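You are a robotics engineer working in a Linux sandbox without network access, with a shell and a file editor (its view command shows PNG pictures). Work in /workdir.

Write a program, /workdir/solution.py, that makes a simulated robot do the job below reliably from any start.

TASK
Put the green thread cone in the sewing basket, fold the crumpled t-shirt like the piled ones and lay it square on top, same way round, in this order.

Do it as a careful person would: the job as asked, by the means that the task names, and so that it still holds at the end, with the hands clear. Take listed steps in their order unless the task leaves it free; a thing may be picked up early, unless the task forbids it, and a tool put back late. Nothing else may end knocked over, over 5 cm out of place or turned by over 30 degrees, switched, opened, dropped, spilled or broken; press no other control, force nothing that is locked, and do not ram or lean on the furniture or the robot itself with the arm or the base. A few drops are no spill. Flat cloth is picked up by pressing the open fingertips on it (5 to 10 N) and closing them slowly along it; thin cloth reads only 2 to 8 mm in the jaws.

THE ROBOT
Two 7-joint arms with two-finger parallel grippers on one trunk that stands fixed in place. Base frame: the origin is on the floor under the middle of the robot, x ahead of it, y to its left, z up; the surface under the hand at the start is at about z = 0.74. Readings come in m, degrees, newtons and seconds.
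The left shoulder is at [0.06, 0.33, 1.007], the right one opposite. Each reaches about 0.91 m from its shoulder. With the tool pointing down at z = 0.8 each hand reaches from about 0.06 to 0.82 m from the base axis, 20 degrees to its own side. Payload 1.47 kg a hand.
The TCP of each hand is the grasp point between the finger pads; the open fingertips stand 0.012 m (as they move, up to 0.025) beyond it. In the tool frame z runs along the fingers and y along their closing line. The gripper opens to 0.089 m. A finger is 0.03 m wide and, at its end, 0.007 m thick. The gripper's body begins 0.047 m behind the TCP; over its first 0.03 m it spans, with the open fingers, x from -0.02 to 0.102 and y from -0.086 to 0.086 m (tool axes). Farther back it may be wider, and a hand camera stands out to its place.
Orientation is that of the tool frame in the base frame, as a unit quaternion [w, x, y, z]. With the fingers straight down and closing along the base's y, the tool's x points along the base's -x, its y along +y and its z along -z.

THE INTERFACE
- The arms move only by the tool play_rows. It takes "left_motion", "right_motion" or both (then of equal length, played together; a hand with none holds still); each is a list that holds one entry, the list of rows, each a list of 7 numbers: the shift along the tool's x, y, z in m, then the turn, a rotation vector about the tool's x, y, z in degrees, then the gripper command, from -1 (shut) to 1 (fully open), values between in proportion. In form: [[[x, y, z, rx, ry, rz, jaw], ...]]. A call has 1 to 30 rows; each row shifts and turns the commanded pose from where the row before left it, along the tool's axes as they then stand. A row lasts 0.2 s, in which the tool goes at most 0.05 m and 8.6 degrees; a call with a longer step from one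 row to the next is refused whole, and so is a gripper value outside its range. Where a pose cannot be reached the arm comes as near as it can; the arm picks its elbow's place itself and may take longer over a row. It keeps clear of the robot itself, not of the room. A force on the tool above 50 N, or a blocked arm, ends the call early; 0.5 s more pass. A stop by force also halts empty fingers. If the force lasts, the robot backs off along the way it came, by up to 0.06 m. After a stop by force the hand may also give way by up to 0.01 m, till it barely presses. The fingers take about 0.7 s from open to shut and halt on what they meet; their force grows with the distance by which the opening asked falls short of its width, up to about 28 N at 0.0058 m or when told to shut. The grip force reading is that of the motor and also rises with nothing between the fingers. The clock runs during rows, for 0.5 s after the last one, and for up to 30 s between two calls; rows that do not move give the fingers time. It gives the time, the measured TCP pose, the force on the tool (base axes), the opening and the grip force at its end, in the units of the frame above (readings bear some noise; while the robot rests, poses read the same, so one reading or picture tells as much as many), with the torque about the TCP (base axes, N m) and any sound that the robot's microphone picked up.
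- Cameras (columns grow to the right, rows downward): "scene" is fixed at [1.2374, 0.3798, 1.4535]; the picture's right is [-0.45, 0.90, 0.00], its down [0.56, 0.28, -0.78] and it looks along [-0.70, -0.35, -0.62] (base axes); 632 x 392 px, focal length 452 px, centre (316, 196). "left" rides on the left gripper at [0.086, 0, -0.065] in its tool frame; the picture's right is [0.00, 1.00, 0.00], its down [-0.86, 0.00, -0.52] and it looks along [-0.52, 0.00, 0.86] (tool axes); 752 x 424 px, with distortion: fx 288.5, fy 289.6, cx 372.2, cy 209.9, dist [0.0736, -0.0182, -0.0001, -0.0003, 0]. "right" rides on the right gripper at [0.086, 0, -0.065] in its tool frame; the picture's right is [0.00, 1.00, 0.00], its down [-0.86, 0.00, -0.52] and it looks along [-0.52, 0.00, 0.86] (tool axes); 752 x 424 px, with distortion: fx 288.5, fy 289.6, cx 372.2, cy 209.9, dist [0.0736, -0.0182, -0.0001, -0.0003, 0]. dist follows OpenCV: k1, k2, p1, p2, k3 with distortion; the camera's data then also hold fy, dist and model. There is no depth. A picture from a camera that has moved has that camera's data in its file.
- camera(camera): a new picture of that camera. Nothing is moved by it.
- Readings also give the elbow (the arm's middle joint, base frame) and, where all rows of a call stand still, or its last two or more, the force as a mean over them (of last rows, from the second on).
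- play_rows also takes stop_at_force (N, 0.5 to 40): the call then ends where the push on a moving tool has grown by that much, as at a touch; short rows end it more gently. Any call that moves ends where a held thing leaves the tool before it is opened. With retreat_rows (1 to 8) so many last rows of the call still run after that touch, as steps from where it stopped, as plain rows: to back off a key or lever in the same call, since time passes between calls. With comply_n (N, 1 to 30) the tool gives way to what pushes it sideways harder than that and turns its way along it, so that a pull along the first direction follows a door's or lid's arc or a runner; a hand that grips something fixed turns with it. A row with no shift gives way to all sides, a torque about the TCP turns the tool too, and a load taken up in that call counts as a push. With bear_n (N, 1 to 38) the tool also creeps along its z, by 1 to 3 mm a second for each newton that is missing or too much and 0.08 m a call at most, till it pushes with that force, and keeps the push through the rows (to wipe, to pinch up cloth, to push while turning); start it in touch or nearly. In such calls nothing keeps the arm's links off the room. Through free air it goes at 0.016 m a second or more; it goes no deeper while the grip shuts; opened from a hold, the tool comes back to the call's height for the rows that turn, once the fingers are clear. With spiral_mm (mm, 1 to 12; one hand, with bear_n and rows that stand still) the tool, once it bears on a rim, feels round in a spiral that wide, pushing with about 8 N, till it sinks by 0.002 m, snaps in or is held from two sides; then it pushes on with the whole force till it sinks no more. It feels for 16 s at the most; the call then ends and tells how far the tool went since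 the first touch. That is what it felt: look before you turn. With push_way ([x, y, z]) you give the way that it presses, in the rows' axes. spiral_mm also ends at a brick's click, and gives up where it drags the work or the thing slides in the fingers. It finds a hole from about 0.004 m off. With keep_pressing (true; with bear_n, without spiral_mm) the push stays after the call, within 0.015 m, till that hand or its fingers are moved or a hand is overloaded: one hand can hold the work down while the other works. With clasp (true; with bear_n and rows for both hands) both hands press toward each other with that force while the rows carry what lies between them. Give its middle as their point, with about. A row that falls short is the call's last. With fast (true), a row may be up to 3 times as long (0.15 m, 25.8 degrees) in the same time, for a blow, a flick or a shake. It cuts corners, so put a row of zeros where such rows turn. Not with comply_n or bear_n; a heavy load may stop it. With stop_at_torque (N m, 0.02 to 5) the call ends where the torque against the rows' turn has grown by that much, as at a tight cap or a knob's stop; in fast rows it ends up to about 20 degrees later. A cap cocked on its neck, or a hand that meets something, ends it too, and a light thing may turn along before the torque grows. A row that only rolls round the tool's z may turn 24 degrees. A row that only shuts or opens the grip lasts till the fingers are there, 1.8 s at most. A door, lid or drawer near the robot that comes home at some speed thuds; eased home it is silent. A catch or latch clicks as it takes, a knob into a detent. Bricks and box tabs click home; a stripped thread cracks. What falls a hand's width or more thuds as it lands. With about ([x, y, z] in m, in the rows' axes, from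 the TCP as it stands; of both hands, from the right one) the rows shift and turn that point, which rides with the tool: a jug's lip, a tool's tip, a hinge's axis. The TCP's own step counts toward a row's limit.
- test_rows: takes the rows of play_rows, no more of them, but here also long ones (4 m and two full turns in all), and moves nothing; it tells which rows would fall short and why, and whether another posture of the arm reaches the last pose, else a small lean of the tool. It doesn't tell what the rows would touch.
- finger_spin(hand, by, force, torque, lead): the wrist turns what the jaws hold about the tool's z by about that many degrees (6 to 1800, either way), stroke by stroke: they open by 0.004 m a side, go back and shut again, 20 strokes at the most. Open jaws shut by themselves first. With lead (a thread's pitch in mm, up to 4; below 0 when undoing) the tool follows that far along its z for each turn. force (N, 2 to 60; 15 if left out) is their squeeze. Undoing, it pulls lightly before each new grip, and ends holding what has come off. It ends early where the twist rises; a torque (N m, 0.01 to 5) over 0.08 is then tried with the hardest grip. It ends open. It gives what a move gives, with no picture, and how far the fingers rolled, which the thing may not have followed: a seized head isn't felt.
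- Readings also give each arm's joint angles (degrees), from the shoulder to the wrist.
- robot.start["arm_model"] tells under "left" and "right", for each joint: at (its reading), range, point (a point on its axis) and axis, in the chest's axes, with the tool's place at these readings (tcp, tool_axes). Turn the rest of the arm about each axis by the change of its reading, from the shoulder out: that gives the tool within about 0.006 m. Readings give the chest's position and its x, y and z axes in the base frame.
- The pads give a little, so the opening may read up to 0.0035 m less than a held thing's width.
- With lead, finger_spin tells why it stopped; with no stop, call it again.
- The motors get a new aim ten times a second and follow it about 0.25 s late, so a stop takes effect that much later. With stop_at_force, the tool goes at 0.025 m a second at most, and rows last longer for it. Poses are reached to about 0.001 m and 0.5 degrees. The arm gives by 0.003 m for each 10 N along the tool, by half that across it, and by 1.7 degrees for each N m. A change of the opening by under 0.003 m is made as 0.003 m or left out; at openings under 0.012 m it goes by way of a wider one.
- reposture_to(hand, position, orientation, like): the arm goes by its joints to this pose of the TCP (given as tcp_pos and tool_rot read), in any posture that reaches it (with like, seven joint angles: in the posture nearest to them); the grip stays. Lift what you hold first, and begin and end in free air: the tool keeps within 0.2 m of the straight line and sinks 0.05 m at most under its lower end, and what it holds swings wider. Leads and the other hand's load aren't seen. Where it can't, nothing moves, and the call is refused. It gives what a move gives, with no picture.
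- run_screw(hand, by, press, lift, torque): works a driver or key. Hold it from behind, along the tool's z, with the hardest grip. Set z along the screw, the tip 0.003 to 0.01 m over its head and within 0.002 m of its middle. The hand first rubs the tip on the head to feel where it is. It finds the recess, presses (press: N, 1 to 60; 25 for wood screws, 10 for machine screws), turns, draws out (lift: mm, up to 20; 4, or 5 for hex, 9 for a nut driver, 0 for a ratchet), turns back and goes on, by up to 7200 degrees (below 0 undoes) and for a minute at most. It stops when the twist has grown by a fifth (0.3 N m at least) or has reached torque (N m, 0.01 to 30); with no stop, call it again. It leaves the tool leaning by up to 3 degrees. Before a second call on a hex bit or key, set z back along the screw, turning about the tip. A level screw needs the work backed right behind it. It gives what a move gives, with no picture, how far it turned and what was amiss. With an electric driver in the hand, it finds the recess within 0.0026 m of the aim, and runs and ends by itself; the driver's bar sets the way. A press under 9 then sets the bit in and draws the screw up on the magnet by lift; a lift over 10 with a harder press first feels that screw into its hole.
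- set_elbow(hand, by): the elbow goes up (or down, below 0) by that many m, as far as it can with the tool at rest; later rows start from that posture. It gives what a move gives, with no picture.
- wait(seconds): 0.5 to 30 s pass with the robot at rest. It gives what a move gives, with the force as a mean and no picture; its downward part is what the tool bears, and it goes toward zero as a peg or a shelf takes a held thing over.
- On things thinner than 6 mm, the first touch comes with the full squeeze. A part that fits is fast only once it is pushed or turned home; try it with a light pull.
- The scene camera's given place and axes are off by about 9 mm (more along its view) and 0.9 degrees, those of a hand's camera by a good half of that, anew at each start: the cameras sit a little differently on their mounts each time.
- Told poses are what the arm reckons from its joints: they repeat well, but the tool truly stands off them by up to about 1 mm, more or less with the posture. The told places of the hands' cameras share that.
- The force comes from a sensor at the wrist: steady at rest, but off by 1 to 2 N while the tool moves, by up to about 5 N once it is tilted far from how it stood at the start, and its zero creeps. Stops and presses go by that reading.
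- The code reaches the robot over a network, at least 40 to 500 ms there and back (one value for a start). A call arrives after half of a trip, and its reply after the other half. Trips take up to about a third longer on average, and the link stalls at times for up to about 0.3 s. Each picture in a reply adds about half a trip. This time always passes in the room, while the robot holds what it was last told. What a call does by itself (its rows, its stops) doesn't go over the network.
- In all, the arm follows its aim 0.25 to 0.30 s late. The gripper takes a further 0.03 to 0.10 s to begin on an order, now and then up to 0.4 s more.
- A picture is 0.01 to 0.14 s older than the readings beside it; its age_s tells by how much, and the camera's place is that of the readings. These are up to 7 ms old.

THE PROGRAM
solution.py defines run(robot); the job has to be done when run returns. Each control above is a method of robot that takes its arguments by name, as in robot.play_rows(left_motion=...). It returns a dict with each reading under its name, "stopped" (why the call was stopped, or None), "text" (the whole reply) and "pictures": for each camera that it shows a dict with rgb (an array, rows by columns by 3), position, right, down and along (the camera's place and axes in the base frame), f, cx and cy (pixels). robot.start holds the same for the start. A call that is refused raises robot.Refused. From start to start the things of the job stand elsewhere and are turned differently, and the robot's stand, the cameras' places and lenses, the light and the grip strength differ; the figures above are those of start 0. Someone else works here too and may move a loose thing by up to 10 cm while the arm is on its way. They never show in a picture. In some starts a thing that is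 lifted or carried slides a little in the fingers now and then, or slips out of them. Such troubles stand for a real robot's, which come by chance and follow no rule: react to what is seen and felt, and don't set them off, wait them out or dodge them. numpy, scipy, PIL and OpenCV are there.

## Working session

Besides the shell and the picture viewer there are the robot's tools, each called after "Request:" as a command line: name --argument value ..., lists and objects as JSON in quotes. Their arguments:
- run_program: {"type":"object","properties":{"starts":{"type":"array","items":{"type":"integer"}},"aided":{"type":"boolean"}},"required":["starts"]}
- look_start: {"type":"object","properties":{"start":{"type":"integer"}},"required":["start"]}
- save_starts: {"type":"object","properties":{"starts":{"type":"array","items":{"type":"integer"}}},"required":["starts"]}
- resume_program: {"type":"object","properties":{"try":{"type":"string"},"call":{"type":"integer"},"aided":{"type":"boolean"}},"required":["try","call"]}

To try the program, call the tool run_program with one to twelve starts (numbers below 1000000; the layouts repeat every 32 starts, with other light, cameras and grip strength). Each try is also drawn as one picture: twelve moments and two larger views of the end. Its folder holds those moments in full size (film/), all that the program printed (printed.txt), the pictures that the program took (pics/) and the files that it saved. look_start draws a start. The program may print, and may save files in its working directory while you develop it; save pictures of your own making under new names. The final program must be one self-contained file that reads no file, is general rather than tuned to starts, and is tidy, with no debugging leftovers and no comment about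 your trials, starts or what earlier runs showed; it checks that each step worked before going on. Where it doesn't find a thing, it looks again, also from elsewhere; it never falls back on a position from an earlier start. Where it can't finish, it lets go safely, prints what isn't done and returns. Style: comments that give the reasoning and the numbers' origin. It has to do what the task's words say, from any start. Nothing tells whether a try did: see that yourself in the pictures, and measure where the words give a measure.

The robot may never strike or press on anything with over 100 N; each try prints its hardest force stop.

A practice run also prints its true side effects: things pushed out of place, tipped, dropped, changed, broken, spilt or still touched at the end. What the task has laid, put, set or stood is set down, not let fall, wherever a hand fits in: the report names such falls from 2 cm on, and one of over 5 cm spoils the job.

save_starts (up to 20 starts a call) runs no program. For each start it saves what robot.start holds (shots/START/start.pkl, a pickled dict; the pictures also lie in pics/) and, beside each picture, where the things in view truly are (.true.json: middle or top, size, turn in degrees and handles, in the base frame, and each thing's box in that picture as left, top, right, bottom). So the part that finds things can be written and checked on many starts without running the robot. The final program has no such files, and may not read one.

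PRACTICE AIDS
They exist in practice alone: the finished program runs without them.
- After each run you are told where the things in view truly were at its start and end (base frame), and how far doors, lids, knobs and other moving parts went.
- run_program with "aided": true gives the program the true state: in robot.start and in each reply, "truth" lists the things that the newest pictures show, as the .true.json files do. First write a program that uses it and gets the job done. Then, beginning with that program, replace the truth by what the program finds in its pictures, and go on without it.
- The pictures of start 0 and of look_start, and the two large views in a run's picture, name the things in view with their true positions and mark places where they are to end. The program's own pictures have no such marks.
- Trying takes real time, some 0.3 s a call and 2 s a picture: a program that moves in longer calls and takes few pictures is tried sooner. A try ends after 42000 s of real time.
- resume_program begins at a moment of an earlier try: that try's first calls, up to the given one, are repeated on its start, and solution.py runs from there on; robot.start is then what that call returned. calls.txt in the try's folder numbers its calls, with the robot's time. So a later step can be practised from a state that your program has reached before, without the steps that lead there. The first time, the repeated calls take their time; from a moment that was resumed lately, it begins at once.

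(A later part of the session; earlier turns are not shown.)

```bash
cd /workdir && cat src/d_bench.py
```

```text
# ------------------------------------------------------------- the workplace

BASKET_HEIGHT, CONE_HEIGHT = 0.05, 0.086      # as the cameras measure them
# The ray, in the tool's axes, through the middle of that part of a hand camera's
# picture which the open fingers leave free (rows 0 to 268), and the camera's place.
FREE_RAY, CAMERA = unit((-0.325, 0.0, 0.98)), np.array([0.086, 0.0, -0.065])


def nearer_hand(xy):
    return "left" if xy[1] > 0.1 else "right"


class Pile:
    """The folded shirts. Their frame lies in the middle, and points to the collar."""

    def __init__(self, frame, length, width, dot):
        self.frame, self.length, self.width, self.dot = frame, length, width, dot
        self.centre, self.outline = frame.origin, rectangle(frame.origin, frame.up, length, width)

    def moved(self, frame):
        return Pile(frame, self.length, self.width, frame.place(self.frame.local(self.dot)))


class Bench:
    """Knows where things are, and moves the hands among them."""

    def __init__(self, robot):
        self.arms = Arms(robot)
        self.fix = {hand: np.zeros(6) for hand in HANDS}
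        self.table = 0.74                     # from the robot's description
        self.pile_level = self.table + 0.035  # of the pile's print, until the camera has measured it
        self.pile = self.basket = None
        self.edge = 0.3
        self.centre = np.array([0.55, 0.0])   # of the free room between basket and pile

    @property
    def pile_top(self):
        """The pile's rounded edges and its collar stand a little higher than its print."""
        return self.pile_level + 0.008

    # ---- moving

    def obstacles(self):
        """Outlines with the height of their tops."""
        found = [(self.pile.outline, self.pile_top)] if self.pile else []
        if self.basket is not None:
            found += [(self.basket, self.table + BASKET_HEIGHT),
                      (rectangle(middle(self.basket), direction(0), 0.07, 0.07), self.table + CONE_HEIGHT + 0.01)]
        return found

    def clear(self, s):
        """Whether the hand keeps off table, pile and basket in this pose."""
        points = hand_points(s)
        if points[8:, 2].min() < self.table + 0.02:
            return False
        for outline, top in self.obstacles():
            for i, p in enumerate(points):
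                # Fingertips may press on a top; the rest of the hand stays over it. Outlines are good to 0.008 m.
                if p[2] < top + (-0.005 if i < 4 else 0.002) and depth_in(outline, p) > -0.008:
                    return False
        return True

    def rest(self, hand):
        """A pose beside the work, out of the other arm's way and out of its camera's."""
        y = SIDE[hand] * max(0.3, SIDE[hand] * self.centre[1] + 0.37)
        return pose((0.42, y), self.table + 0.3, 180.0 + 25 * SIDE[hand], gap=OPEN)

    def go_alone(self, hand, goal):
        """Take one hand to a pose, and the other to rest: farther out than usual if the first needs the room."""
        other, busy = OTHER[hand], arm_balls(hand, goal)
        aside = self.rest(other)
        for _ in range(4):
            if gap_between(busy, arm_balls(other, aside)) < 0.08:
                aside[XY] += (-0.02, 0.05 * SIDE[other])
        self.go(**{hand: goal, other: aside})

    def raised(self, hand, s, height=0.15):
        return within_reach(hand, changed(s, z=max(s[Z], self.table + height)))

    def routes(self, goals):
        """Ways to the goals over the things on the table: directly or by way of rest, both at once or in turn."""
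        def orders(legs):
            yield [dict(zip(legs, poses)) for poses in zip(*legs.values())]
            for hands in itertools.permutations(legs) if len(legs) == 2 else ():
                yield [{hand: s} for hand in hands for s in legs[hand]]

        at = self.arms.at
        leave = {h: [self.raised(h, at[h]), self.rest(h)] for h in goals}
        arrive = {h: [self.raised(h, s), s] for h, s in goals.items()}
        for stations in itertools.chain(orders({h: leave[h][:1] + arrive[h] for h in goals}),
                                        (a + b for a in orders(leave) for b in orders(arrive))):
            paths = {h: [at[h]] for h in goals}
            for station in stations:
                for hand, path in paths.items():
                    path.append(station.get(hand, path[-1]))
            yield {h: path[1:] for h, path in paths.items()}

    def go(self, **goals):
        """Take empty hands to poses."""
        arms = self.arms
        if "left" in goals and arms.reading["left_joint angles"][0] > 40 and azimuth("left", goals["left"]) > -20:
            # Drawn straight back from across the table, the left arm would put its elbow out, where a wall may be.
            arms.move(left=[self.raised("left", arms.at["left"], 0.2)])
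            arms.reset("left", self.rest("left"))
        for attempt in range(2):
            for paths in self.routes(goals):
                if arms.feasible(**paths):
                    arms.move(**paths)
                    for hand, goal in goals.items():
                        if goal[Z] > self.table + 0.22:
                            arms.untwist(hand)
                    return
            if attempt == 0:
                # Long moves can wind an arm up; it is unwound at its resting place.
                arms.move(**{h: [self.raised(h, arms.at[h])] for h in goals})
                for hand in HANDS:
                    if not arms.holds(hand):
                        arms.reset(hand, self.rest(hand))
        raise Trouble("no way for the %s hand" % " and the ".join(goals))

    def grips(self, hand, xy, way, gap, z=None, slack=45):
        """Poses that pinch at xy, closing along way or up to slack degrees off it, each with a cost; the best first.

        The hand leans only about its closing line, so that both fingertips touch."""
        found = []
        for twist in range(-slack, slack + 1, 15):
            for yaw in yaws_closing_along(hand, xy, direction(heading(way) + twist)):
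                for lean in (-20, -10, 0, 10, 20, 30, 40):
                    camera = -direction(yaw)
                    s = pose(xy + camera * 0.012 * np.clip(lean / 20, -1, 1), 0.0, yaw, lean * camera, gap)
                    s[Z] = (self.table if z is None else z) + 0.001 + 0.8 * finger_drop(s)
                    cost = abs(twist) + 0.8 * abs(lean) + 0.15 * yaw_strain(hand, s) - 8 * SIDE[hand] * camera[1]
                    if reachable(hand, s) and yaw_strain(hand, s) < 150:
                        found.append((cost, s))
        return [(cost, s) for cost, s in sorted(found, key=lambda option: option[0]) if self.clear(s)]

    def edge_grips(self, hand, xy, inward, gap, slack):
        """Grips on an edge, as cost and [open pose, shut pose].

        The inner finger stays where it presses, and the outer one sweeps the edge up to it."""
        found = []
        for cost, grip in self.grips(hand, xy, inward, gap, slack=slack):
            closing = axes(grip)[:2, 1]
            opened = changed(grip, xy=grip[XY] - closing * np.sign(closing @ inward) * (gap / 2 - 0.002))
            if self.clear(opened):
                found.append((cost, [opened, changed(grip, gap=0.0)]))
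        return found

    def pair(self, xy, height, half, yaws, lean, angle=0.0):
        """Poses for both hands, either side of a place. Close together, they lean apart to make room."""
        across = direction(angle + 90)
        found = {}
        for hand in HANDS:
            out = SIDE[hand] * across
            s = within_reach(hand, pose(xy + half * out, self.table + height, yaws[hand] + angle,
                                        lean * direction(angle) - (10 if half < 0.13 else 3) * out))
            plain = 180.0 + azimuth(hand, s)
            s[YAW] = np.clip(s[YAW], plain - 140, plain + 140)
            while not self.clear(s):
                s[Z] += 0.005
            found[hand] = s
        return found

    def through(self, *stations, **options):
        """Move both hands through pairs of poses."""
        return self.arms.move(**{hand: [poses[hand] for poses in stations] for hand in HANDS}, **options)

    def best_pair(self, options):
        """Of each hand's paths, listed with their costs, the cheapest two that leave the arms room; or None."""
        left, right = ([(cost, path, [arm_balls(hand, s) for s in path]) for cost, path in options[hand][:50]]
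                       for hand in HANDS)
        for a, b in sorted(itertools.product(left, right), key=lambda pair: pair[0][0] + pair[1][0]):
            if all(gap_between(*balls) > 0.022 for balls in zip(a[2], b[2])):
                return a[0] + b[0], {"left": a[1], "right": b[1]}
        return None

    def press(self, **goals):
        """Lower hands the last bit on to the cloth; one that meets a thick layer stays on top of it."""
        arms = self.arms
        while goals and arms.move(touch=12.0, **{h: [s] for h, s in goals.items()}):
            del goals[max(goals, key=lambda h: arms.force(h)[2])]

    def pinch(self, grips, ends=None):
        """Press the open fingertips on the cloth and shut them; with ends, the hands slide there as they shut.

        Returns whether they all got hold."""
        arms = self.arms
        self.go(**{h: changed(s, z=s[Z] + 0.02) for h, s in grips.items()})
        self.press(**grips)
        paths = {}
        for hand in grips:
            s = arms.at[hand]
            shift = ends[hand][XY] - grips[hand][XY] if ends else np.zeros(2)
            paths[hand] = [changed(s, xy=s[XY] + shift * k, gap=s[GAP] * (1 - k)) for k in (0.25, 0.5, 0.75, 1, 1)]
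        arms.move(**{h: path if ends else path[-1:] for h, path in paths.items()})
        return all(arms.holds(hand) for hand in grips)

    def pinch_edge(self, paths):
        """Pinch with both hands by the first two poses of their paths. After a miss they let go, and False is returned."""
        if self.pinch({h: path[0] for h, path in paths.items()}, {h: path[1] for h, path in paths.items()}):
            return True
        self.release(*HANDS)
        return False

    def release(self, *hands, gap=0.03):
        """Open a little and draw the fingers straight out of the cloth."""
        paths = {}
        for hand in hands:
            s = changed(self.arms.at[hand], gap=gap)
            out = within_reach(hand, backed(s, 0.05))
            paths[hand] = [s, out, within_reach(hand, changed(out, z=out[Z] + 0.06))]
        self.arms.move(step=0.03, **paths)

    def let_go(self):
        """After a mishap: put down what the hands hold, and take them to their resting places."""
        arms = self.arms
        for hand in HANDS:
            try:
                if arms.holds(hand):
                    s = arms.at[hand]
                    xy = np.clip(s[XY], self.centre - (0.1, 0.1), self.centre + (0.02, 0.1))
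                    if s[Z] > self.table + 0.06:
                        arms.move(**{hand: [within_reach(hand, changed(s, xy=xy, z=self.table + 0.13, lean=(0, 0)))]})
                        arms.move(touch=5.0, **{hand: [changed(arms.at[hand], z=self.table + 0.02)]})
                s = changed(arms.at[hand], gap=max(arms.width(hand) + 0.02, 0.03))
                s[GAP] = min(s[GAP], OPEN)
                arms.move(**{hand: [s, s, within_reach(hand, changed(s, z=max(s[Z], self.table + 0.15)))]})
                arms.reset(hand, self.rest(hand))
            except Trouble:
                continue

    # ---- looking

    def view(self, hand):
        return View(self.arms.picture(hand), self.fix[hand])

    def look_pose(self, hand, xy, distance):
        """A pose that has a place in the middle of the camera's free view, as near straight down as the arm reaches."""
        out = unit(xy - SHOULDER[hand][:2])
        for extra in (0, 4, -4, 8, -8, 12, -12, 16, -16, 20, -20, 25, -25, 30, -30, 40):
            s = pose((0, 0), 0, 180.0, np.array([18.0, 0.0]) + extra * out, OPEN)
            s[:3] = np.r_[xy, self.table] - axes(s) @ (distance * FREE_RAY + CAMERA - (0, 0, TIP))
            if SPAN_MIN + 0.05 < span(hand, s) < SPAN_MAX - 0.02:
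                return s
        raise Trouble("the %s camera can't be brought over a place" % hand)

    def look(self, hand, xy, distance=0.6):
        goal = self.look_pose(hand, np.asarray(xy), distance)
        if self.arms.holds(OTHER[hand]):
            self.go(**{hand: goal})
        else:
            self.go_alone(hand, goal)
        return self.view(hand)

    def see_basket(self, view):
        """Update the basket's outline, if the picture shows all of it: its rim is a full rectangle."""
        for outline in patches(view.map(self.table + BASKET_HEIGHT), BLUE, 0.012):
            centre, way, length, width = box_around(outline)
            if 0.16 < length < 0.24 and 0.12 < width < 0.2 and view.shows(outline, self.table + BASKET_HEIGHT):
                self.basket = rectangle(centre, way, length, width)
                return True
        return False

    def see_pile(self, view):
        """Update the pile: a yellow rectangle with the print's red dot in its middle and green words under that."""
        rgb = view.map(self.pile_level)
        for outline in patches(rgb, YELLOW, 0.03):
            centre, way, length, width = box_around(outline)
            dot = mark_on(rgb, outline, RED, 15)
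            if (dot is not None and dist(dot, centre) < 0.04 and length < 0.3
                    and area(outline) > 0.82 * length * width and view.shows(outline, self.pile_level)):
                words = words_on(rgb, outline)
                if abs(way @ unit(dot - words)) < 0.7:
                    way, length, width = perp(way), width, length
                self.pile = Pile(Frame(centre, heading(way * np.sign(way @ (dot - words)))), length, width, dot)
                return True
        return False

    def cloth_in(self, view, height=0.005):
        """The largest piece of yellow on the table that is not the pile, or None."""
        z = self.table + height
        rgb = view.map(z)
        rgb[:max(0, int(to_cell((self.edge - 0.06, 0))[1]))] = 0
        corners = [np.r_[p, level] for p in self.pile.outline for level in (self.table, self.pile_top)]
        hidden = cv2.convexHull(view.places(view.pixels(corners), z).astype(np.float32))[:, 0]
        rgb[morph(filled(hidden), cv2.MORPH_DILATE, 0.004)] = 0
        near = [o for o in patches(rgb, YELLOW, 0.004) if dist(middle(o), self.centre) < 0.45]
        return Cloth(near[0], mark_on(rgb, near[0], RED, 15)) if near else None

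    def look_at_cloth(self, xy=None, distance=0.64, height=0.005):
        """Look at the shirt; again, and from farther off, if a part of it is out of the picture."""
        xy = self.centre if xy is None else xy
        for attempt in range(3):
            view = self.look("right", xy, min(distance + 0.05 * attempt, 0.72))
            cloth = self.cloth_in(view, height)
            if cloth and (attempt == 2 or view.shows(cloth.outline, self.table + height)):
                return cloth
            xy = (cloth.outline.min(0) + cloth.outline.max(0)) / 2 if cloth else self.centre - (0.1 * attempt, 0.1)
        raise Trouble("the shirt is not to be seen")

    def look_at_packet(self, frame):
        """The folded shirt as a band from its crease on, which is about where a frame is."""
        # Its rounded edges stand about 0.012 m over the table.
        packet = Band(self.look_at_cloth(frame.place((0.12, 0)), 0.45, 0.012), frame)
        if abs(packet.length - (LENGTH + SHORT) / 2) > 0.025 or abs(packet.width - self.pile.width) > 0.028 or packet.bulge > 0.018:
            raise Trouble("the folded shirt is out of shape")
        return packet

    # ---- getting to know the place

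    def survey(self):
        """Find basket, pile and the table's near edge, and the free room between them."""
        arms = self.arms
        for hand in HANDS:
            arms.reset(hand, pose((0.45, 0.26 * SIDE[hand] - 0.04), self.table + 0.46, 180.0, (22, 0)))
        for hand, see, y in (("left", self.see_basket, 0.38), ("right", self.see_pile, -0.4)):
            for place in ((0.55, y), (0.7, y), (0.4, y), (0.55, y / 2), (0.55, 1.4 * y)):
                self.go(**{hand: self.look_pose(hand, np.array(place), 0.68)})
                if see(self.view(hand)):
                    break
            else:
                raise Trouble("the %s is not to be seen" % ("basket" if hand == "left" else "pile"))
        self.centre[1] = (self.basket[:, 1].min() + self.pile.outline[:, 1].max()) / 2
        self.calibrate()
        view = self.look("right", (0.45, self.centre[1]), 0.64)
        self.edge = near_edge(view.map(self.table), (0.55, self.centre[1]))
        self.centre[0] = self.hem_line() + LENGTH / 2

    def hem_line(self):
        """The x where the flat shirt begins: on the table, and not so near that the arms are cramped."""
        return max(self.edge + 0.02, 0.34)

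    def folding_place(self):
        """Where the flat shirt is to lie: clear of pile and basket, and as near the middle as that allows.

        Each side is folded by both hands, so each arm has to reach across to the other's hem corner. Before
        that, both have to hold the hem over the collar's place; high up they reach 0.87 m from the shoulder."""
        def cost(frame):
            inside = max(depth_in(outline, p) for outline, _ in self.obstacles() for p in frame.place(Fit.points[::3]))
            stretch = max(dist(frame.place((LENGTH, SIDE[h] * HEM[1])), SHOULDER[h][:2]) for h in HANDS)
            return (6 * max(0.0, inside + 0.045) + abs(frame.origin[1]) + 0.3 * abs(frame.place(FLOWER)[1])
                    + 0.003 * abs(frame.angle) + 3 * max(0.0, stretch - 0.87))

        return min((Frame((max(self.edge + 0.02 + HEM[1] * abs(direction(angle)[1]), self.hem_line()), y), angle)
                    for angle in range(-20, 21, 5) for y in self.centre[1] + np.arange(-0.15, 0.151, 0.01)), key=cost)

    def calibrate(self):
        """Find how the right camera sits on its mount, and the pile's height, from views of the pile's red dot."""
        dot = np.r_[self.pile.dot, self.pile_level]
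        facing = 180.0 + heading(dot[:2] - SHOULDER["right"][:2])
        seen = []
        for turn, height, aside in ((0, 0.36, 0.12), (-80, 0.34, 0.0), (-80, 0.13, 0.0), (0, 0.13, 0.0),
                                    (80, 0.13, 0.0), (80, 0.34, 0.0), (0, 0.36, -0.12)):
            s = pose(dot[:2] + aside * direction(facing - 90), dot[2] + height, facing + turn, gap=OPEN)
            self.go(right=within_reach("right", s))
            view = View(self.arms.picture("right"))
            pixel = view.spot(RED, dot, 0.04)
            if pixel is not None:
                seen.append((view, pixel))

        def misses(x):
            for view, _ in seen:
                view.mount(x[:6])
            # In units of the errors to expect: half a pixel; 5 mm and 0.01 rad on the mount; 0.02 m for the dot.
            return np.r_[np.ravel([view.pixels(x[6:]) - pixel for view, pixel in seen]) / 0.5,
                         x[:3] / 0.005, x[3:6] / 0.01, (x[6:] - dot) / 0.02]

        if len(seen) >= 4:
            x = least_squares(misses, np.r_[np.zeros(6), dot], loss="soft_l1", x_scale=0.01).x
            self.fix["right"], self.pile_level = x[:6], x[8]
        self.see_pile(self.look("right", self.pile.centre, 0.45))
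```

```bash
cd /workdir && cat src/e_cone.py src/f_spread.py
```

```text
# ------------------------------------------------------------------ the cone

class ConeJob:
    def __init__(self, bench):
        self.bench, self.arms = bench, bench.arms

    def see(self, view):
        """Place of the cone in a picture, and its way if it looks long from there; or None."""
        bench, z = self.bench, self.bench.table + 0.035
        for blob in sorted(view.blobs(GREEN, 40), key=len, reverse=True):
            places = view.places(blob, z)
            centre, way, length, width = box_around(places)
            # Seen from above it is 0.048 m across, from the side 0.07 m long; walls and lettering are neither.
            if 0.025 < width < 0.075 and length < 0.17 and bench.edge - 0.03 < centre[0] < bench.edge + 0.7:
                return places.mean(0), way if length > 1.35 * width else None
        return None

    def find(self):
        """Search the table, then look straight down on the cone: only a lying one looks long from there."""
        bench = self.bench
        for shift in ((-0.08, -0.1), (0.0, 0.3), (0.0, -0.4), (0.2, 0.0), (-0.2, 0.0)):
            place = bench.centre + shift
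            found = self.see(bench.look(nearer_hand(place), place, 0.66))
            for _ in range(3):
                if found is None:
                    break
                place = found[0]
                found = self.see(bench.look(nearer_hand(place), place, 0.36))
                if found and dist(found[0], place) < 0.025:
                    return found
        raise Trouble("the thread cone is not to be seen")

    def grips(self, hand, xy, way):
        """Grips round the middle of a standing cone or across a lying one, with the fingers clear of the shirt."""
        bench = self.bench
        if way is not None:
            options = bench.grips(hand, xy, perp(way), 0.075, bench.table + 0.004, slack=0)
        else:
            options = bench.grips(hand, xy, perp(xy - SHOULDER[hand][:2]), 0.075, bench.table + 0.022, slack=90)

        def on_shirt(s):
            return self.shirt is not None and max(depth_in(self.shirt.outline, p) for p in hand_points(s)[:4]) > -0.005

        return sorted((s for _, s in options if np.linalg.norm(s[LEAN]) <= 30), key=on_shirt)

    def setting_down(self, hand, grip, xy, goal):
        """The grip carried from xy to a goal. It may turn about the vertical only, so the cone stays upright."""
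        options = []
        for turn in range(-120, 121, 15):
            frame = Frame(goal, turn)
            s = changed(grip, xy=frame.place(grip[XY] - xy), yaw=grip[YAW] + turn, lean=frame.turned(grip[LEAN]))
            if all(reachable(hand, changed(s, z=s[Z] + lift)) for lift in (0.0, 0.09)) and yaw_strain(hand, s) < 140:
                options.append(s)
        return min(options, key=lambda s: yaw_strain(hand, s), default=None)

    def plan(self, xy, way):
        """Hand, grip and goal: the basket if one hand reaches both, else a free place that both hands reach."""
        bench = self.bench
        goals = [middle(bench.basket)]
        between = [np.array([x, y]) for x in np.arange(bench.edge + 0.06, 0.62, 0.02) for y in np.arange(-0.2, 0.3, 0.02)]
        things = [outline for outline, _ in bench.obstacles()] + ([self.shirt.outline] if self.shirt else [])
        between = [p for p in between if max(depth_in(outline, p) for outline in things) < -0.055]
        goals += sorted(between, key=lambda p: max(dist(p, SHOULDER[h][:2]) for h in HANDS))[:5]
        for goal in goals:
            for hand in HANDS:
                for grip in self.grips(hand, xy, way)[:6]:
                    high = changed(grip, z=grip[Z] + 0.09)
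                    if reachable(hand, high) and self.setting_down(hand, grip, xy, goal) is not None:
                        return hand, grip, goal
        raise Trouble("the thread cone is out of reach")

    def carry(self, xy, way):
        bench, arms = self.bench, self.arms
        hand, grip, goal = self.plan(xy, way)
        into_basket = depth_in(bench.basket, goal) > 0
        # 0.09 m takes the fingertips over the cone, and the cone's foot over the heap and the basket's rim.
        above = changed(grip, z=grip[Z] + 0.09)
        bench.go_alone(hand, above)
        found = self.see(bench.view(hand))
        if found is None or dist(found[0], xy) > 0.022:
            raise Trouble("the thread cone has moved")
        arms.move(step=0.03, **{hand: [changed(grip, z=grip[Z] + 0.07)]})
        if arms.move(touch=8.0, **{hand: [grip]}):
            raise Trouble("the fingers met something on their way down")
        arms.move(**{hand: [changed(grip, gap=0.0)]})
        if arms.width(hand) < 0.015:
            raise Trouble("the hand missed the thread cone")
        down = self.setting_down(hand, changed(grip, gap=0.0), xy, goal)
        arms.move(step=0.03, **{hand: [changed(above, gap=0.0), changed(down, z=above[Z])]})
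        if into_basket:
            self.follow_basket(hand, down)
            down = changed(down, xy=arms.at[hand][XY])
        if arms.width(hand) < 0.015:
            raise Trouble("the thread cone slipped out of the fingers")
        arms.move(step=0.02, **{hand: [changed(down, z=down[Z] + 0.03)]})
        arms.move(touch=3.0, **{hand: [changed(down, z=down[Z] - 0.012)]})
        loose = changed(arms.at[hand], gap=arms.width(hand) + 0.025)
        arms.move(step=0.03, **{hand: [loose] * 3 + [changed(loose, z=above[Z] + 0.01)]})

    def follow_basket(self, hand, down):
        """From above the basket: see that it is still there, and go after it if it isn't."""
        bench, was = self.bench, middle(self.bench.basket)
        view = bench.view(hand)
        blobs = view.blobs(BLUE, 300)
        if blobs:
            seen = box_around(view.places(np.vstack(blobs), bench.table + BASKET_HEIGHT))[0]
            # The fingers hide its near part, which shifts what is seen of it by up to 0.03 m.
            if dist(seen, was) > 0.035:
                bench.basket = bench.basket + seen - was
                self.arms.move(step=0.03, **{hand: [changed(self.arms.at[hand], xy=down[XY] + seen - was)]})

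    def run(self):
        bench = self.bench
        self.shirt = bench.look_at_cloth(height=0.02)
        for _ in range(8):
            try:
                xy, way = self.find()
                if depth_in(bench.basket, xy) > -0.1:
                    bench.see_basket(bench.look("left", middle(bench.basket), 0.5))
                if depth_in(bench.basket, xy) > 0.015:
                    return
                self.carry(xy, way)
            except Trouble:
                bench.let_go()
        raise Trouble("the thread cone is not in the basket")


# ------------------------------------------------------- spreading the shirt

# For each kind of hold: how far the shirt hangs under the hands, and how far apart they can get at most.
HANG = {"corners": (0.37, 0.5), "sleeves": (0.33, 2 * SLEEVE[1]), "hem": (LENGTH, 2 * HEM[1])}


class Hold:
    """Two corners to lift the shirt by."""

    def __init__(self, kind, corners, left_first=None, sleeve=None):
        self.kind, self.corners = kind, corners
        self.left_first = left_first      # whether the first corner is meant for the left hand; None: either
        self.sleeve = sleeve              # the corner that is taken to be a sleeve's tip


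class Spreader:
    """Brings the shirt to lie flat and face down, its hem toward the robot.

    Hung from any two points and trailed on to the table, it shows true corners on its free side. From those it
    gets to the sleeves' tips; hung from them it shows its hem, and hung from that it falls flat."""

    def __init__(self, bench):
        self.bench, self.arms = bench, bench.arms
        self.history = []                 # the kinds of hold so far
        self.sleeve = None                # where a sleeve's tip was last let go

    def drag_out(self, corners, level=None):
        """Hang the shirt from one corner, so that it comes undone, and trail it across the table."""
        bench, arms = self.bench, self.arms
        options = [(30 * rank + cost, hand, grip) for rank, corner in enumerate(corners) for hand in HANDS
                   for cost, grip in bench.grips(hand, corner.held, corner.inward, 0.04, level, slack=90)]
        if not options:
            raise Trouble("no corner of the shirt is within reach")
        _, hand, grip = min(options, key=lambda option: option[0])
        side = SIDE[hand]
        bench.go_alone(hand, bench.raised(hand, grip))
        if not bench.pinch({hand: grip}):
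            raise Trouble("the hand missed the cloth")
        x, y, yaw = bench.hem_line() + 0.12, bench.centre[1], 180.0 + 20 * side
        # The shirt is 0.5 m at its longest.
        path = [changed(arms.at[hand], z=arms.at[hand][Z] + 0.15),
                pose((x, y - 0.14 * side), bench.table + 0.52, yaw, (20, -25 * side)),
                pose((x, y + 0.15 * side), bench.table + 0.07, yaw, (5, -15 * side)),
                pose((x, y + 0.2 * side), bench.table + 0.025, yaw, (0, -10 * side))]
        arms.move(**{hand: [within_reach(hand, s) for s in path]})
        bench.release(hand)
        self.sleeve = None

    def corner_pairs(self, cloth):
        """Holds for a shirt whose shape is not yet to be made out: they work toward the sleeves' tips."""
        a, b, apex = cloth.extremes()
        a, b = sorted((a, b), key=lambda corner: corner.share - 0.5 * dist(corner.xy, apex.xy))
        if self.history[-1:] != ["corners"]:
            return [Hold("corners", pair) for pair in ((a, b), (apex, a), (apex, b))]
        # Now a and b are the corners just let go. Together they would only give the same again,
        # and a notch in the taut edge between them is no armpit.
        tips = [tip for notch, tip in cloth.sleeves() if abs((notch - a.xy) @ perp(unit(b.xy - a.xy))) > 0.055]
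        known = [end for end in (a, b) if self.sleeve is not None and dist(end.xy, self.sleeve) < 0.08]
        known += [tip for tip in tips if min(dist(tip.xy, end.xy) for end in (a, b)) < 0.04]
        found = [Hold("corners", (tip, end), sleeve=tip) for tip in tips if tip not in known
                 for end in known + sorted((a, b), key=lambda end: -dist(end.xy, tip.xy))]
        found += [Hold("corners", (end, apex), sleeve=end) for end in known]
        return found + [Hold("corners", (apex, end)) for end in (a, b)]

    def holds(self, cloth, fit):
        """Ways to lift the shirt, the most promising first."""
        face_up = fit.face_up()
        # Laid face down with its hem near, the shirt has its left side (+1) in the left hand.
        left_first = None if face_up is None else not face_up
        found = []
        # A pinch keeps its bend when the cloth turns over under it, so the hem is only taken where it lies near.
        if fit.shows_hem() and abs(fit.frame.angle) < 60:
            found.append(Hold("hem", [fit.hem_corner(side) for side in (1, -1)], True))
        if fit.shows_sleeves():
            sleeves = Hold("sleeves", [fit.sleeve_tip(side) for side in (1, -1)], left_first)
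            found.insert(0 if face_up or self.history[-2:] == ["hem"] * 2 else len(found), sleeves)
        if self.history[-3:] != ["corners"] * 3:
            found += [hold for hold in self.corner_pairs(cloth) if dist(*(c.xy for c in hold.corners)) > 0.22]
        return [hold for hold in found if None not in hold.corners]

    def grips_for(self, kind, left, right):
        bench, line = self.bench, unit(left.xy - right.xy)
        if line[1] < -0.25:               # the arms would cross
            return None
        options = {}
        for hand, corner in (("left", left), ("right", right)):
            if kind == "hem":
                # Closing along the hem wraps the side seam, and so holds both front and back.
                grips = bench.grips(hand, corner.xy - 0.014 * SIDE[hand] * line - 0.002 * perp(line), line, 0.045, slack=30)
            else:
                grips = bench.grips(hand, corner.held, corner.inward, 0.04, slack=90)
            # The hands will turn with the line between them till that lies square to the robot.
            options[hand] = sorted(((cost + 0.4 * max(0.0, abs(s[YAW] - wrap(heading(line) - 90.0) - 180.0) - 60),
                                     [s, bench.raised(hand, s)]) for cost, s in grips),
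                                   key=lambda option: option[0])
        return bench.best_pair(options)

    def take(self, hold):
        """Pinch both corners. Returns whether the first is in the left hand; None if they are out of reach."""
        options = []
        for first in (True, False):
            pair = self.grips_for(hold.kind, *(hold.corners if first else hold.corners[::-1]))
            if pair:
                options.append((hold.left_first not in (None, first), *pair, first))
        if not options:
            return None
        _, _, paths, first = min(options, key=lambda option: option[:2])
        if not self.bench.pinch({hand: path[0] for hand, path in paths.items()}):
            raise Trouble("a hand missed the cloth")
        return first

    def lift(self):
        """Raise both hands off the table; returns half their distance and their yaws for a square lay."""
        bench, at = self.bench, self.arms.at
        line = at["left"][:3] - at["right"][:3]
        angle, half = wrap(heading(line) - 90.0), max(0.46 * np.linalg.norm(line), 0.09)
        yaws = {hand: at[hand][YAW] - angle for hand in HANDS}
        top = max(bench.table + 0.13, *(at[hand][Z] for hand in HANDS))
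        stations = [{hand: within_reach(hand, changed(at[hand], xy=at[hand][XY] - 0.04 * SIDE[hand] * line[:2], z=top))
                     for hand in HANDS}]
        if abs(angle) > 45:
            # With one hand behind the other, they come side by side before they go higher.
            stations.append(bench.pair(at["right"][XY] + line[:2] / 2, 0.16, half, yaws, 0, 35 * np.sign(angle)))
        bench.through(*stations, step=0.035)
        return half, yaws

    def lay(self, kind):
        """Hang the shirt between the hands, draw it taut, and trail it on to the table.

        Held by the hem it is trailed toward the robot, else away from it: either way the hem comes to lie near."""
        bench, arms, (drop, widest) = self.bench, self.arms, HANG[kind]
        half, yaws = self.lift()
        if kind == "hem":
            frame, first, last, lean = bench.folding_place(), drop + 0.04, 0.012, 15
            while any(far_out(h, frame.place((first, SIDE[h] * half)), bench.table + drop + 0.02) for h in HANDS):
                first -= 0.01
        else:
            frame, first, last, lean = Frame((bench.hem_line(), bench.centre[1]), 0.0), 0.01, drop + 0.025, 0

        def stage(share, height):
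            return bench.pair(frame.place((first + share * (last - first), 0)), height, half, yaws, lean, frame.angle)

        high = stage(0.0, drop + 0.025)
        bench.through(stage(0.3, drop), high)
        # Slack cloth pulls with under 1 N; taut, the force rises at once.
        bench.through({h: changed(s, xy=frame.place((first, SIDE[h] * max(widest / 2, half)))) for h, s in high.items()},
                      step=0.005, touch=2.5)
        if not all(arms.holds(hand) for hand in HANDS):
            raise Trouble("the shirt slipped out of a hand")
        half = dist(arms.at["left"][XY], arms.at["right"][XY]) / 2 - 0.004
        bench.through(stage(0.45, 0.55 * drop), stage(0.9, 0.045), stage(1.0, 0.016), step=0.035)
        bench.release(*HANDS)

    def change_hands(self):
        """Turn the shirt about: put the corners down one behind the other, and take each with the other hand."""
        bench = self.bench
        half, yaws = self.lift()
        near = bench.hem_line() + 0.03
        half = min(half, (0.72 - near) / 2)              # either hand can pinch as far out as x = 0.72 m
        side = -1.0 if bench.centre[1] > 0 else 1.0      # they go to the side nearer to the robot's middle
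        end = np.array([near + half, bench.centre[1] + 0.12 * side])
        start = end - (0, 0.24 * side)
        angle = 84.0 * side
        bench.through(bench.pair(start, 0.28, half, yaws, 0, angle / 2), bench.pair(start, 0.25, half, yaws, 0, angle),
                      bench.pair(end, 0.02, half, yaws, 0, angle))
        put = {hand: self.arms.at[hand][XY].copy() for hand in HANDS}
        bench.release(*HANDS)
        cloth = bench.look_at_cloth()
        corners = [cloth.corner(put[hand] - start, put[hand], 0.06) for hand in ("right", "left")]
        if None in corners or self.take(Hold("sleeves", corners, True)) is None:
            raise Trouble("the shirt could not be taken the other way round")

    def is_flat(self, fit):
        """Face down, at its full length, with straight sides and both shoulders out.

        The sleeves may be tucked under: with the sides folded in, they then lie folded back, as is usual."""
        length = np.ptp(fit.cloth.points @ fit.frame.up)
        shoulders = fit.frame.place([(0.35, side * 0.13) for side in (1, -1)])
        return (fit.face_up() is False and abs(fit.frame.angle) < 35 and abs(length - LENGTH) < 0.025
                and min(fit.side_share(side, 0.04, 0.2) for side in (1, -1)) > 0.7
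                and min(depth_in(fit.cloth.outline, p) for p in shoulders) > 0.0)

    def step(self, cloth, fit):
        """Lift the shirt once and lay it down again; returns the kind of hold."""
        a, b, apex = cloth.extremes()
        if dist(a.xy, b.xy) < 0.28:
            self.drag_out(cloth.sharpest())
            return "drag"
        for hold in self.holds(cloth, fit):
            left_first = self.take(hold)
            if left_first is not None:
                if hold.kind == "sleeves" and hold.left_first not in (None, left_first):
                    self.change_hands()
                self.lay(hold.kind)
                self.sleeve = hold.sleeve and self.arms.at["left" if left_first else "right"][XY]
                return hold.kind
        self.drag_out([tip for _, tip in cloth.sleeves()[:1]] + cloth.sharpest())
        return "drag"

    def run(self):
        bench = self.bench
        for _ in range(20):
            try:
                cloth = bench.look_at_cloth()
                fit = Fit(cloth)
                # Hung from its sleeves it keeps a pleat across the chest; that falls out when it hangs from the hem.
                if self.history[-1:] == ["hem"] and self.is_flat(fit):
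                    return fit
                self.history.append(self.step(cloth, fit))
            except Trouble:
                self.history.append("mishap")
                bench.let_go()
        raise Trouble("the shirt could not be spread out")
```

```bash
cd /workdir && cat src/g_fold.py src/h_stack.py
```

```text
# ------------------------------------------------------------------- folding

ROLL, STROKE, SHORT = 0.003, 0.02, 0.064
BITES = (0.022, 0.028, 0.034)


class Folder:
    """Folds the flat shirt, face down: both sides in, then the hem up toward the shoulders."""

    def __init__(self, bench, fit):
        self.bench, self.arms, self.fit = bench, bench.arms, fit
        self.half = bench.pile.width / 2 + 0.003

    def arcs(self, hand, start, goal, crease, inward, height, pull=0.0):
        """Paths, with their costs, that pinch an edge at start and carry it over a crease to the goal."""
        bench, options = self.bench, []
        before, after = (crease - start) @ inward, (goal - crease) @ inward
        aside = (goal - start) - ((goal - start) @ inward) * inward
        for cost, (opened, shut) in bench.edge_grips(hand, start, inward, 0.04, 30):
            drawn = changed(shut, xy=shut[XY] - pull * inward, z=shut[Z] + 0.004)
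            for lean in (25, 0):
                # On the way up the flap is at its full length, which draws out any pleat. The arc is a little
                # flat, so that the shirt is not dragged; leaning over with it, the fingers lay the edge flatter.
                path = [drawn] + [changed(shut, xy=drawn[XY] + min(1.0, 3 * k) * aside
                                          + inward * (before - after * np.cos(np.pi * k)),
                                          z=shut[Z] + 0.85 * after * np.sin(np.pi * k) + height * k,
                                          lean=shut[LEAN] - lean * k * inward) for k in np.linspace(0, 1, 7)[1:]]
                # Let go, the pinched edge stands up; the finger behind it strokes it down.
                path += [changed(path[-1], gap=0.02), changed(path[-1], xy=path[-1][XY] + STROKE * inward, gap=0.02)]
                path = [within_reach(hand, s) for s in path]
                if all(reachable(hand, s) and yaw_strain(hand, s) < 135 and bench.clear(s) for s in path):
                    options.append((cost + 25 - lean, [opened, shut] + path))
        return sorted(options, key=lambda option: option[0])

    def fold(self, plans):
        """Make a fold with both hands, by the cheapest of the plans. Returns False if they didn't get hold."""
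        bench, arms = self.bench, self.arms
        plans = [plan for plan in map(bench.best_pair, plans) if plan]
        if not plans:
            raise Trouble("an edge of the shirt is out of reach")
        paths = min(plans, key=lambda plan: plan[0])[1]
        if not bench.pinch_edge(paths):
            return False
        arms.move(step=0.022, **{h: path[2:-2] for h, path in paths.items()})
        if not all(arms.holds(hand) for hand in HANDS):
            raise Trouble("the shirt slipped out of a hand")
        arms.move(step=0.01, **{h: [path[-2], path[-2], path[-1]] for h, path in paths.items()})
        bench.release(*HANDS)
        return True

    def look(self):
        return self.bench.look_at_cloth(self.fit.frame.place((LENGTH / 2, 0)), 0.6)

    def fold_side(self, side, half, bite):
        """Fold one side in, by its hem corner and its sleeve, at a crease so far from the middle."""
        frame, hem, tip = self.fit.frame, self.fit.hem_corner(side), self.fit.outermost(side)
        if hem is None:
            raise Trouble("a side of the shirt is in disorder")
        inward, crease = -side * frame.left, frame.place((0, side * half))

        def over(hand, start, height, gathered=0.0):
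            goal = start + (2 * (crease - start) @ inward + gathered - ROLL) * inward
            return self.arcs(hand, start, goal, crease, inward, height)

        def sleeve(hand):
            # Close beside pile or basket there is no room for a finger outside the tip; it is then taken farther in.
            return sorted(((cost + 1500 * more, path) for more in (0.0, 0.015, 0.03)
                           for cost, path in over(hand, tip.xy + (bite + more) * tip.inward, 0.024)),
                          key=lambda option: option[0])

        # The last pinch has left the hem's corner gathered; in the fold it comes out to its full width again.
        up, across = frame.local(hem.xy) * (1, side)
        corner = (frame.place((up + 0.018, side * (across - bite))), 0.011, HEM[1] - across - 0.011)
        return self.fold([{hand: sleeve(hand), OTHER[hand]: over(OTHER[hand], *corner)} for hand in HANDS])

    def fold_across(self, strip, bite):
        """Fold the hem up. Returns the frame of what is left, from the crease on; None if the hands got no hold."""
        frame, crease = strip.frame, (strip.length - SHORT) / 2
        # Far out the hands would lie too flat, so the shirt is first drawn nearer, its hem over the table's edge if need be.
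        farthest = max(dist(frame.place((2 * crease, SIDE[h] * 0.06)), SHOULDER[h][:2]) for h in HANDS)
        pull = np.clip(farthest - 0.7, 0.0, min(0.13, frame.origin[0] - 0.27))
        across = strip.width / 2 - 0.026
        if self.fold([{h: self.arcs(h, frame.place((bite, SIDE[h] * across)), frame.place((2 * crease - bite, SIDE[h] * across)),
                                    frame.place((crease, 0)), frame.up, 0.024, pull) for h in HANDS}]):
            return Frame(frame.place((crease - pull, 0)), frame.angle)
        return None

    def fold_sides(self):
        half = self.half
        for side in (1, -1):
            for bite in BITES:
                if self.fold_side(side, half, bite):
                    break
                self.fit = Fit(self.look(), self.fit.frame)
            else:
                raise Trouble("the hands got no hold of a side of the shirt")
            if side == 1:
                self.fit = Fit(self.look(), self.fit.frame)
                edge = self.fit.side_edge(side, 0.02, 0.36)
                if len(edge) < 40 or np.percentile(abs(edge - half), 90) > 0.022:
                    raise Trouble("a side fold did not come out straight")
                # What the first crease is off is partly made up for by the second.
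                half -= np.clip(np.median(edge) - half, -0.006, 0.006)

    def run(self):
        """Returns the folded shirt as a band."""
        bench = self.bench
        self.fold_sides()
        for bite in BITES:
            strip = Band(self.look(), self.fit.frame)
            if abs(strip.width - bench.pile.width) > 0.02 or strip.bulge > 0.015:
                raise Trouble("the side folds are not square")
            frame = self.fold_across(strip, bite)
            if frame:
                return bench.look_at_packet(frame)
        raise Trouble("the hands got no hold of the hem")


# -------------------------------------------------------------------- piling

BITE, LAYERS, THICK, FINAL, LOW, PUSH, SHRINK = 0.098, 0.0095, 0.004, 0.016, 0.008, 0.0015, 0.027


def swung(frame, shift, turn, share=1.0):
    """A frame part of the way along the circular arc that shifts and turns it by so much."""
    half = np.radians(turn) / 2
    length = np.sin(share * half) / np.sin(half) if abs(turn) > 0.1 else share
    return Frame(frame.origin + length * Frame((0, 0), turn * (share - 1) / 2).turned(shift), frame.angle + share * turn)


class Stacker:
    """Lays the folded shirt on the pile, face up.

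    That takes both hands, for in one it hangs in pleats. Where the left arm does not reach the pile, the pile
    is slid nearer first and back to its place afterwards."""

    def __init__(self, bench):
        self.bench, self.arms = bench, bench.arms
        self.home = None                  # the pile's own place, while it is away from it
        self.loaded = False               # whether the shirt has been put on it

    def see_pile(self):
        bench = self.bench
        if not any(bench.see_pile(bench.look("right", bench.pile.centre, distance)) for distance in (0.45, 0.6, 0.7)):
            raise Trouble("the pile is not to be seen")

    # ---- sliding the pile

    def push_path(self, goal):
        """Hand poses that push the pile toward a frame, and the frame that they take it to.

        Two fingertips side by side steer it like a barrow, as long as the line of the push runs between them."""
        bench, pile = self.bench, self.bench.pile
        start, shift = pile.frame, goal.origin - pile.centre
        length = np.linalg.norm(shift)
        turn = np.clip(wrap(goal.angle - start.angle), -180 * length, 180 * length)
        way = heading(shift) - turn / 2 - start.angle
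        for face in sorted((0, 90, 180, 270), key=lambda face: abs(wrap(way - face)))[:2]:
            slant = np.clip(wrap(way - face), -25, 25)       # within the fingers' friction
            push = direction(start.angle + face + slant + turn / 2)
            push *= push @ shift
            depth = (pile.width if face % 180 else pile.length) / 2
            # To turn it, the push has to pass its middle by its radius of gyration (0.08 m) squared over the arc's radius.
            aside = -depth * np.tan(np.radians(slant)) - 0.08 ** 2 * np.radians(turn) / max(length, 0.01)

            def at(share, off, height):
                frame = swung(start, push, turn, share)
                frame = Frame(frame.origin, frame.angle + face)
                xy = frame.place((-depth - 0.016 - off, np.clip(aside, -0.04, 0.04)))
                plain = 180.0 + heading(pile.centre - SHOULDER["right"][:2])
                yaw = plain + wrap(start.angle + face - plain) + share * turn
                s = within_reach("right", pose(xy, bench.table + height, yaw, 15 * frame.up, 0.075))
                return changed(s, z=s[Z] + finger_drop(s) - 0.002)

            path = [at(0, 0.025, 0.1), at(0, 0.025, 0.0), *(at(k, 0, 0.0) for k in np.linspace(0, 1, 7)),
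                    at(1, 0.02, 0.003), at(1, 0.03, 0.12)]
            if (np.linalg.norm(push) > 0.01 and all(0.19 < span("right", s) < 0.635 and yaw_strain("right", s) < 155 for s in path)
                    and max(finger_drop(s) for s in path[1:-1]) < 0.022
                    and min(s[LEAN] @ direction(s[YAW]) for s in path[1:-1]) > 0):
                return path, swung(start, push, turn)
        return None, start

    def slide(self, goal):
        bench, arms = self.bench, self.arms
        path, end = self.push_path(goal)
        if path is None:
            raise Trouble("the pile can't be pushed that way")
        bench.go_alone("right", path[0])
        arms.move(step=0.02, right=[changed(path[1], z=path[1][Z] + 0.06)])
        if arms.move(touch=6.0, right=[path[1]]) and arms.at["right"][Z] > path[1][Z] + 0.012:
            raise Trouble("the fingers met something beside the pile")
        arms.move(step=0.012, turn=3.0, right=path[2:-2])
        bench.pile = bench.pile.moved(end)
        arms.move(step=0.025, right=path[-2:])

    def awkwardness(self, frame):
        """How ill the hands would get at a pile: stretched to its far corners, or crowded over its near ones."""
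        far = np.array([dist(frame.place((0.07, SIDE[h] * 0.07)), SHOULDER[h][:2]) for h in HANDS])
        near = [self.held(frame, -0.13, self.bench.pile_top + height, 0.07) for height in (0.1, 0.2)]
        room = min(gap_between(*(arm_balls(h, poses[h]) for h in HANDS)) for poses in near)
        # 0.8 m from its shoulder a hand leans by 35 degrees. Nearer than x = 0.28 m the left arm crosses the trunk.
        return (3.0 * np.maximum(far - 0.8, 0.0).sum() + 10.0 * max(0.0, 0.01 - room)
                + 1.5 * max(0.0, 0.28 - near[0]["left"][0]))

    def places(self):
        """Where the pile and, beside it, the folded shirt had best lie."""
        bench, pile, options = self.bench, self.bench.pile, []
        x = max(bench.edge + 0.18, 0.57)

        def beside(outline):
            """The y of an outline's points abreast of the shirt."""
            points = sampled(outline, 0.02)[0]
            return points[abs(points[:, 0] - x) < 0.16, 1]

        basket = beside(bench.basket).min(initial=0.4)
        for length, slant, bend in itertools.product(np.arange(0.0, 0.35, 0.02), range(-20, 21, 10), range(-150, 151, 50)):
            turn = bend * length
            frame = swung(pile.frame, length * direction(pile.frame.angle + 90 + slant + turn / 2), turn)
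            outline = pile.moved(frame).outline
            # Turning, the shirt sweeps a circle of 0.15 m.
            low, high = beside(outline).max(initial=-0.4) + 0.155, basket - 0.155
            y = np.clip(0.0, low, high) if low < high else (low + high) / 2
            cost = (self.awkwardness(frame) + 0.06 * (length > 0) + 0.5 * length + 0.0007 * (abs(slant) + abs(turn))
                    + 0.0007 * abs(frame.angle) + 4 * max(0.0, low - high) + 0.5 * abs(y))
            if length == 0 or outline[:, 0].min() > bench.edge + 0.01:
                options.append((cost, length, frame, np.array([x, y])))
        return next((frame, spot) for _, length, frame, spot in sorted(options, key=lambda option: option[0])
                    if length == 0 or self.push_path(frame)[0])

    def see_stack(self):
        """The picture of the pile with the shirt on it as a map, and their outline in that."""
        bench = self.bench
        rgb = bench.look("right", bench.pile.centre, 0.45).map(bench.pile_top + 0.012)
        found = patches(rgb, YELLOW, 0.02)
        if not found:
            raise Trouble("the pile is not to be seen")
        return rgb, min(found, key=lambda outline: dist(middle(outline), bench.pile.centre))

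    def put_back(self):
        """Slide the pile back to where it was found."""
        bench = self.bench
        for _ in range(4):
            if self.home is None or (dist(bench.pile.centre, self.home.origin) < 0.022
                                     and abs(wrap(bench.pile.frame.angle - self.home.angle)) < 15):
                self.home = None
                return
            # How the shirt lies on the pile is measured first; from it the pile's place is known afterwards.
            before = self.stack_frame()
            on_pile = bench.pile.frame.local(before.origin), before.angle - bench.pile.frame.angle
            self.slide(self.home)
            after = self.stack_frame()
            angle = after.angle - on_pile[1]
            bench.pile = bench.pile.moved(Frame(after.origin - Frame((0, 0), angle).turned(on_pile[0]), angle))
        raise Trouble("the pile is not back in its place")

    def stack_frame(self):
        centre, way, _, _ = box_around(self.see_stack()[1])
        angle = self.bench.pile.frame.angle
        return Frame(centre, angle + wrap(4 * (heading(way) - angle)) / 4)

    # ---- the shirt

    def spin(self, packet, spot):
        """Turn the folded shirt about on the table, under two fingertips, so that its crease faces away."""
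        bench, arms = self.bench, self.arms
        # Facing a little to the left of straight out, it leaves the right wrist some turn to spare.
        goal = Frame(spot, heading(spot - (0.1, -0.06)))
        turn = wrap(goal.angle - packet.frame.angle) + 180.0
        centre = packet.frame.place((packet.length / 2 - 0.01, 0))
        s = within_reach("right", pose(centre, bench.table + 0.07, 180.0, gap=OPEN))
        s[YAW] += azimuth("right", s) - turn / 2
        bench.go_alone("right", s)
        arms.move(right=[changed(s, z=bench.table + 0.025)])
        if not arms.move(touch=4.0, right=[changed(s, z=bench.table - 0.02)]):
            raise Trouble("the fingers did not meet the folded shirt")
        s = arms.at["right"]
        arms.move(turn=6.0, step=0.02, right=[changed(s, yaw=s[YAW] + turn, xy=goal.place((0.01, 0)), lean=(0, 0))])
        arms.move(right=[changed(arms.at["right"], z=bench.table + 0.1)])
        return Frame(goal.place((packet.length / 2, 0)), goal.angle + 180.0)

    def held(self, frame, along, height, half, lean=0.0, gap=0.0):
        """Poses for both hands either side of a frame, closing along it, their lowest corners at a height.

        Both cameras point to the right, and the hands lean apart a little to make room for the left one."""
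        found = {}
        for hand in HANDS:
            s = within_reach(hand, pose(frame.place((along, SIDE[hand] * half)), height, frame.angle + 90.0,
                                        lean * frame.up - 6 * SIDE[hand] * frame.left, gap))
            found[hand] = changed(s, z=height + finger_drop(s) - tip_retreat(gap))
        return found

    def take(self, packet):
        """Pinch both corners of the open end through both leaves, and lift them. Returns whether that worked.

        The far finger pins them. The hand tips so that the near one stays on the table as it sweeps in: if that
        is as little as 0.003 m up, it passes over the thin shoulder seam."""
        bench, arms = self.bench, self.arms
        end = Frame(packet.frame.place((packet.length, 0)), packet.frame.angle + 180.0)
        half = max(packet.width / 2 - 0.019, 0.07)
        sweep = [self.held(end, BITE - gap / 2, bench.table - PUSH, half,
                           min(np.degrees(np.arcsin(LAYERS / (gap + 0.007))), 14.0), gap)
                 for gap in np.linspace(OPEN - 0.001, 0.012, 10)]
        bench.go(**{h: changed(s, z=s[Z] + 0.04) for h, s in sweep[0].items()})
        bench.press(**sweep[0])
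        shut = {h: changed(s, z=s[Z] + 0.002, gap=0.0) for h, s in sweep[-1].items()}
        bench.through(*sweep[1:], shut, step=0.007)
        bench.through(self.held(end, BITE + 0.015, bench.table + 0.07, half, 12.0), step=0.02)
        if min(arms.width(hand) for hand in HANDS) > THICK:
            return True
        bench.through({h: changed(s, z=s[Z] + 0.008) for h, s in shut.items()}, step=0.02)
        bench.release(*HANDS)
        return False

    def lay(self, packet):
        """Lift the shirt till it hangs, crease down, and turn it over on to the pile, from the near end to the far one."""
        bench, arms, pile = self.bench, self.arms, self.bench.pile
        left, right = (arms.at[hand][XY] for hand in HANDS)
        here, half = Frame((left + right) / 2, heading(left - right) - 90.0), dist(left, right) / 2
        drop, top = packet.length - BITE, bench.pile_top
        last = (packet.length - SHRINK) / 2 - BITE + 0.007
        crease, high = last - drop, top + drop + 0.025
        bench.through(self.held(here, 0.05, bench.table + 0.15, half, 5.0), self.held(here, 0.1, high, half),
                      self.held(pile.frame, crease - 0.025, high, half), step=0.03)
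        if min(arms.width(hand) for hand in HANDS) < THICK:
            raise Trouble("the shirt slipped out of a hand")
        # The crease is drawn over the pile's near edge, which keeps the shirt taut.
        self.loaded = True
        bench.through(*(self.held(pile.frame, crease + drop * np.sin(np.radians(swing)),
                                  top + FINAL + 0.84 * drop * np.cos(np.radians(swing)), half, -swing / 6)
                        for swing in (0, 25, 50, 70, 90)), step=0.02)
        # Let go, the pinched end stands up; the fingers behind it stroke it down.
        bench.through(*(self.held(pile.frame, last + on, top + height, half, lean, 0.035) for on, height, lean in
                        ((0.011, FINAL, -10), (0.011, FINAL, -10), (0.055, LOW, 8), (BITE + 0.012, LOW, 8))), step=0.01)
        bench.release(*HANDS)

    def lies_well(self):
        """The print is where the pile's was and the same way round, and no cloth is over 0.025 m beyond its edges."""
        pile = self.bench.pile
        rgb, outline = self.see_stack()
        dot = mark_on(rgb, outline, RED, 15)
        beyond = (abs(pile.frame.local(outline)) - (pile.length / 2, pile.width / 2)).max()
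        return (dot is not None and dist(dot, pile.dot) < 0.03 and beyond < 0.025
                and unit(dot - words_on(rgb, outline)) @ pile.frame.up > 0.9)

    def run(self, packet):
        bench = self.bench
        self.see_pile()
        place, spot = self.places()
        frame = self.spin(packet, spot)
        if dist(place.origin, bench.pile.centre) > 0.01:
            self.home = self.home or bench.pile.frame
            self.slide(place)
        self.see_pile()
        for _ in range(3):
            packet = bench.look_at_packet(frame)
            if self.take(packet):
                self.lay(packet)
                if not self.lies_well():
                    raise Trouble("the shirt does not lie square on the pile")
                return
        raise Trouble("the hands got no hold of the folded shirt")

    def take_off(self):
        """Lift a badly laid shirt off the pile, and let it down in a heap on the free side of the table."""
        bench, arms = self.bench, self.arms
        # Its collar is where it is loosest, so that is where a pinch holds best.
        for along in (0.06, 0.0, -0.06):
            grips = bench.grips("right", bench.pile.frame.place((along, 0)), bench.pile.frame.up, 0.05, bench.pile_top, 90)
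            if not grips:
                continue
            bench.go_alone("right", bench.raised("right", grips[0][1]))
            if bench.pinch({"right": grips[0][1]}):
                x, y = bench.hem_line() + 0.17, (bench.pile.outline[:, 1].max() + bench.basket[:, 1].min()) / 2
                path = [changed(arms.at["right"], z=bench.table + 0.3), pose((x, y), bench.table + 0.5, 180.0, (20, 0)),
                        pose((x, y), bench.table + 0.06, 180.0)]
                arms.move(right=[within_reach("right", s) for s in path])
            bench.release("right")
            if bench.cloth_in(bench.look("right", bench.centre, 0.64)):
                self.loaded = False
                return
        raise Trouble("the shirt could not be taken off the pile again")


# ------------------------------------------------------------------- the job

def pile_shirt(bench, stacker):
    """Spread, fold and pile the shirt; when a step goes wrong, begin again."""
    for rounds_left in reversed(range(4)):
        try:
            if stacker.loaded:
                stacker.take_off()
            stacker.put_back()
            return stacker.run(Folder(bench, Spreader(bench).run()).run())
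        except Trouble:
            if not rounds_left:
                raise
            bench.let_go()


def run(robot):
    bench = Bench(robot)
    stacker = Stacker(bench)
    try:
        bench.survey()
        for step in (ConeJob(bench).run, lambda: pile_shirt(bench, stacker), stacker.put_back):
            try:
                step()
            except Trouble as trouble:
                print("Not done:", trouble)
                bench.let_go()
    except Trouble as trouble:
        print("Nothing is done:", trouble)
    bench.let_go()
```

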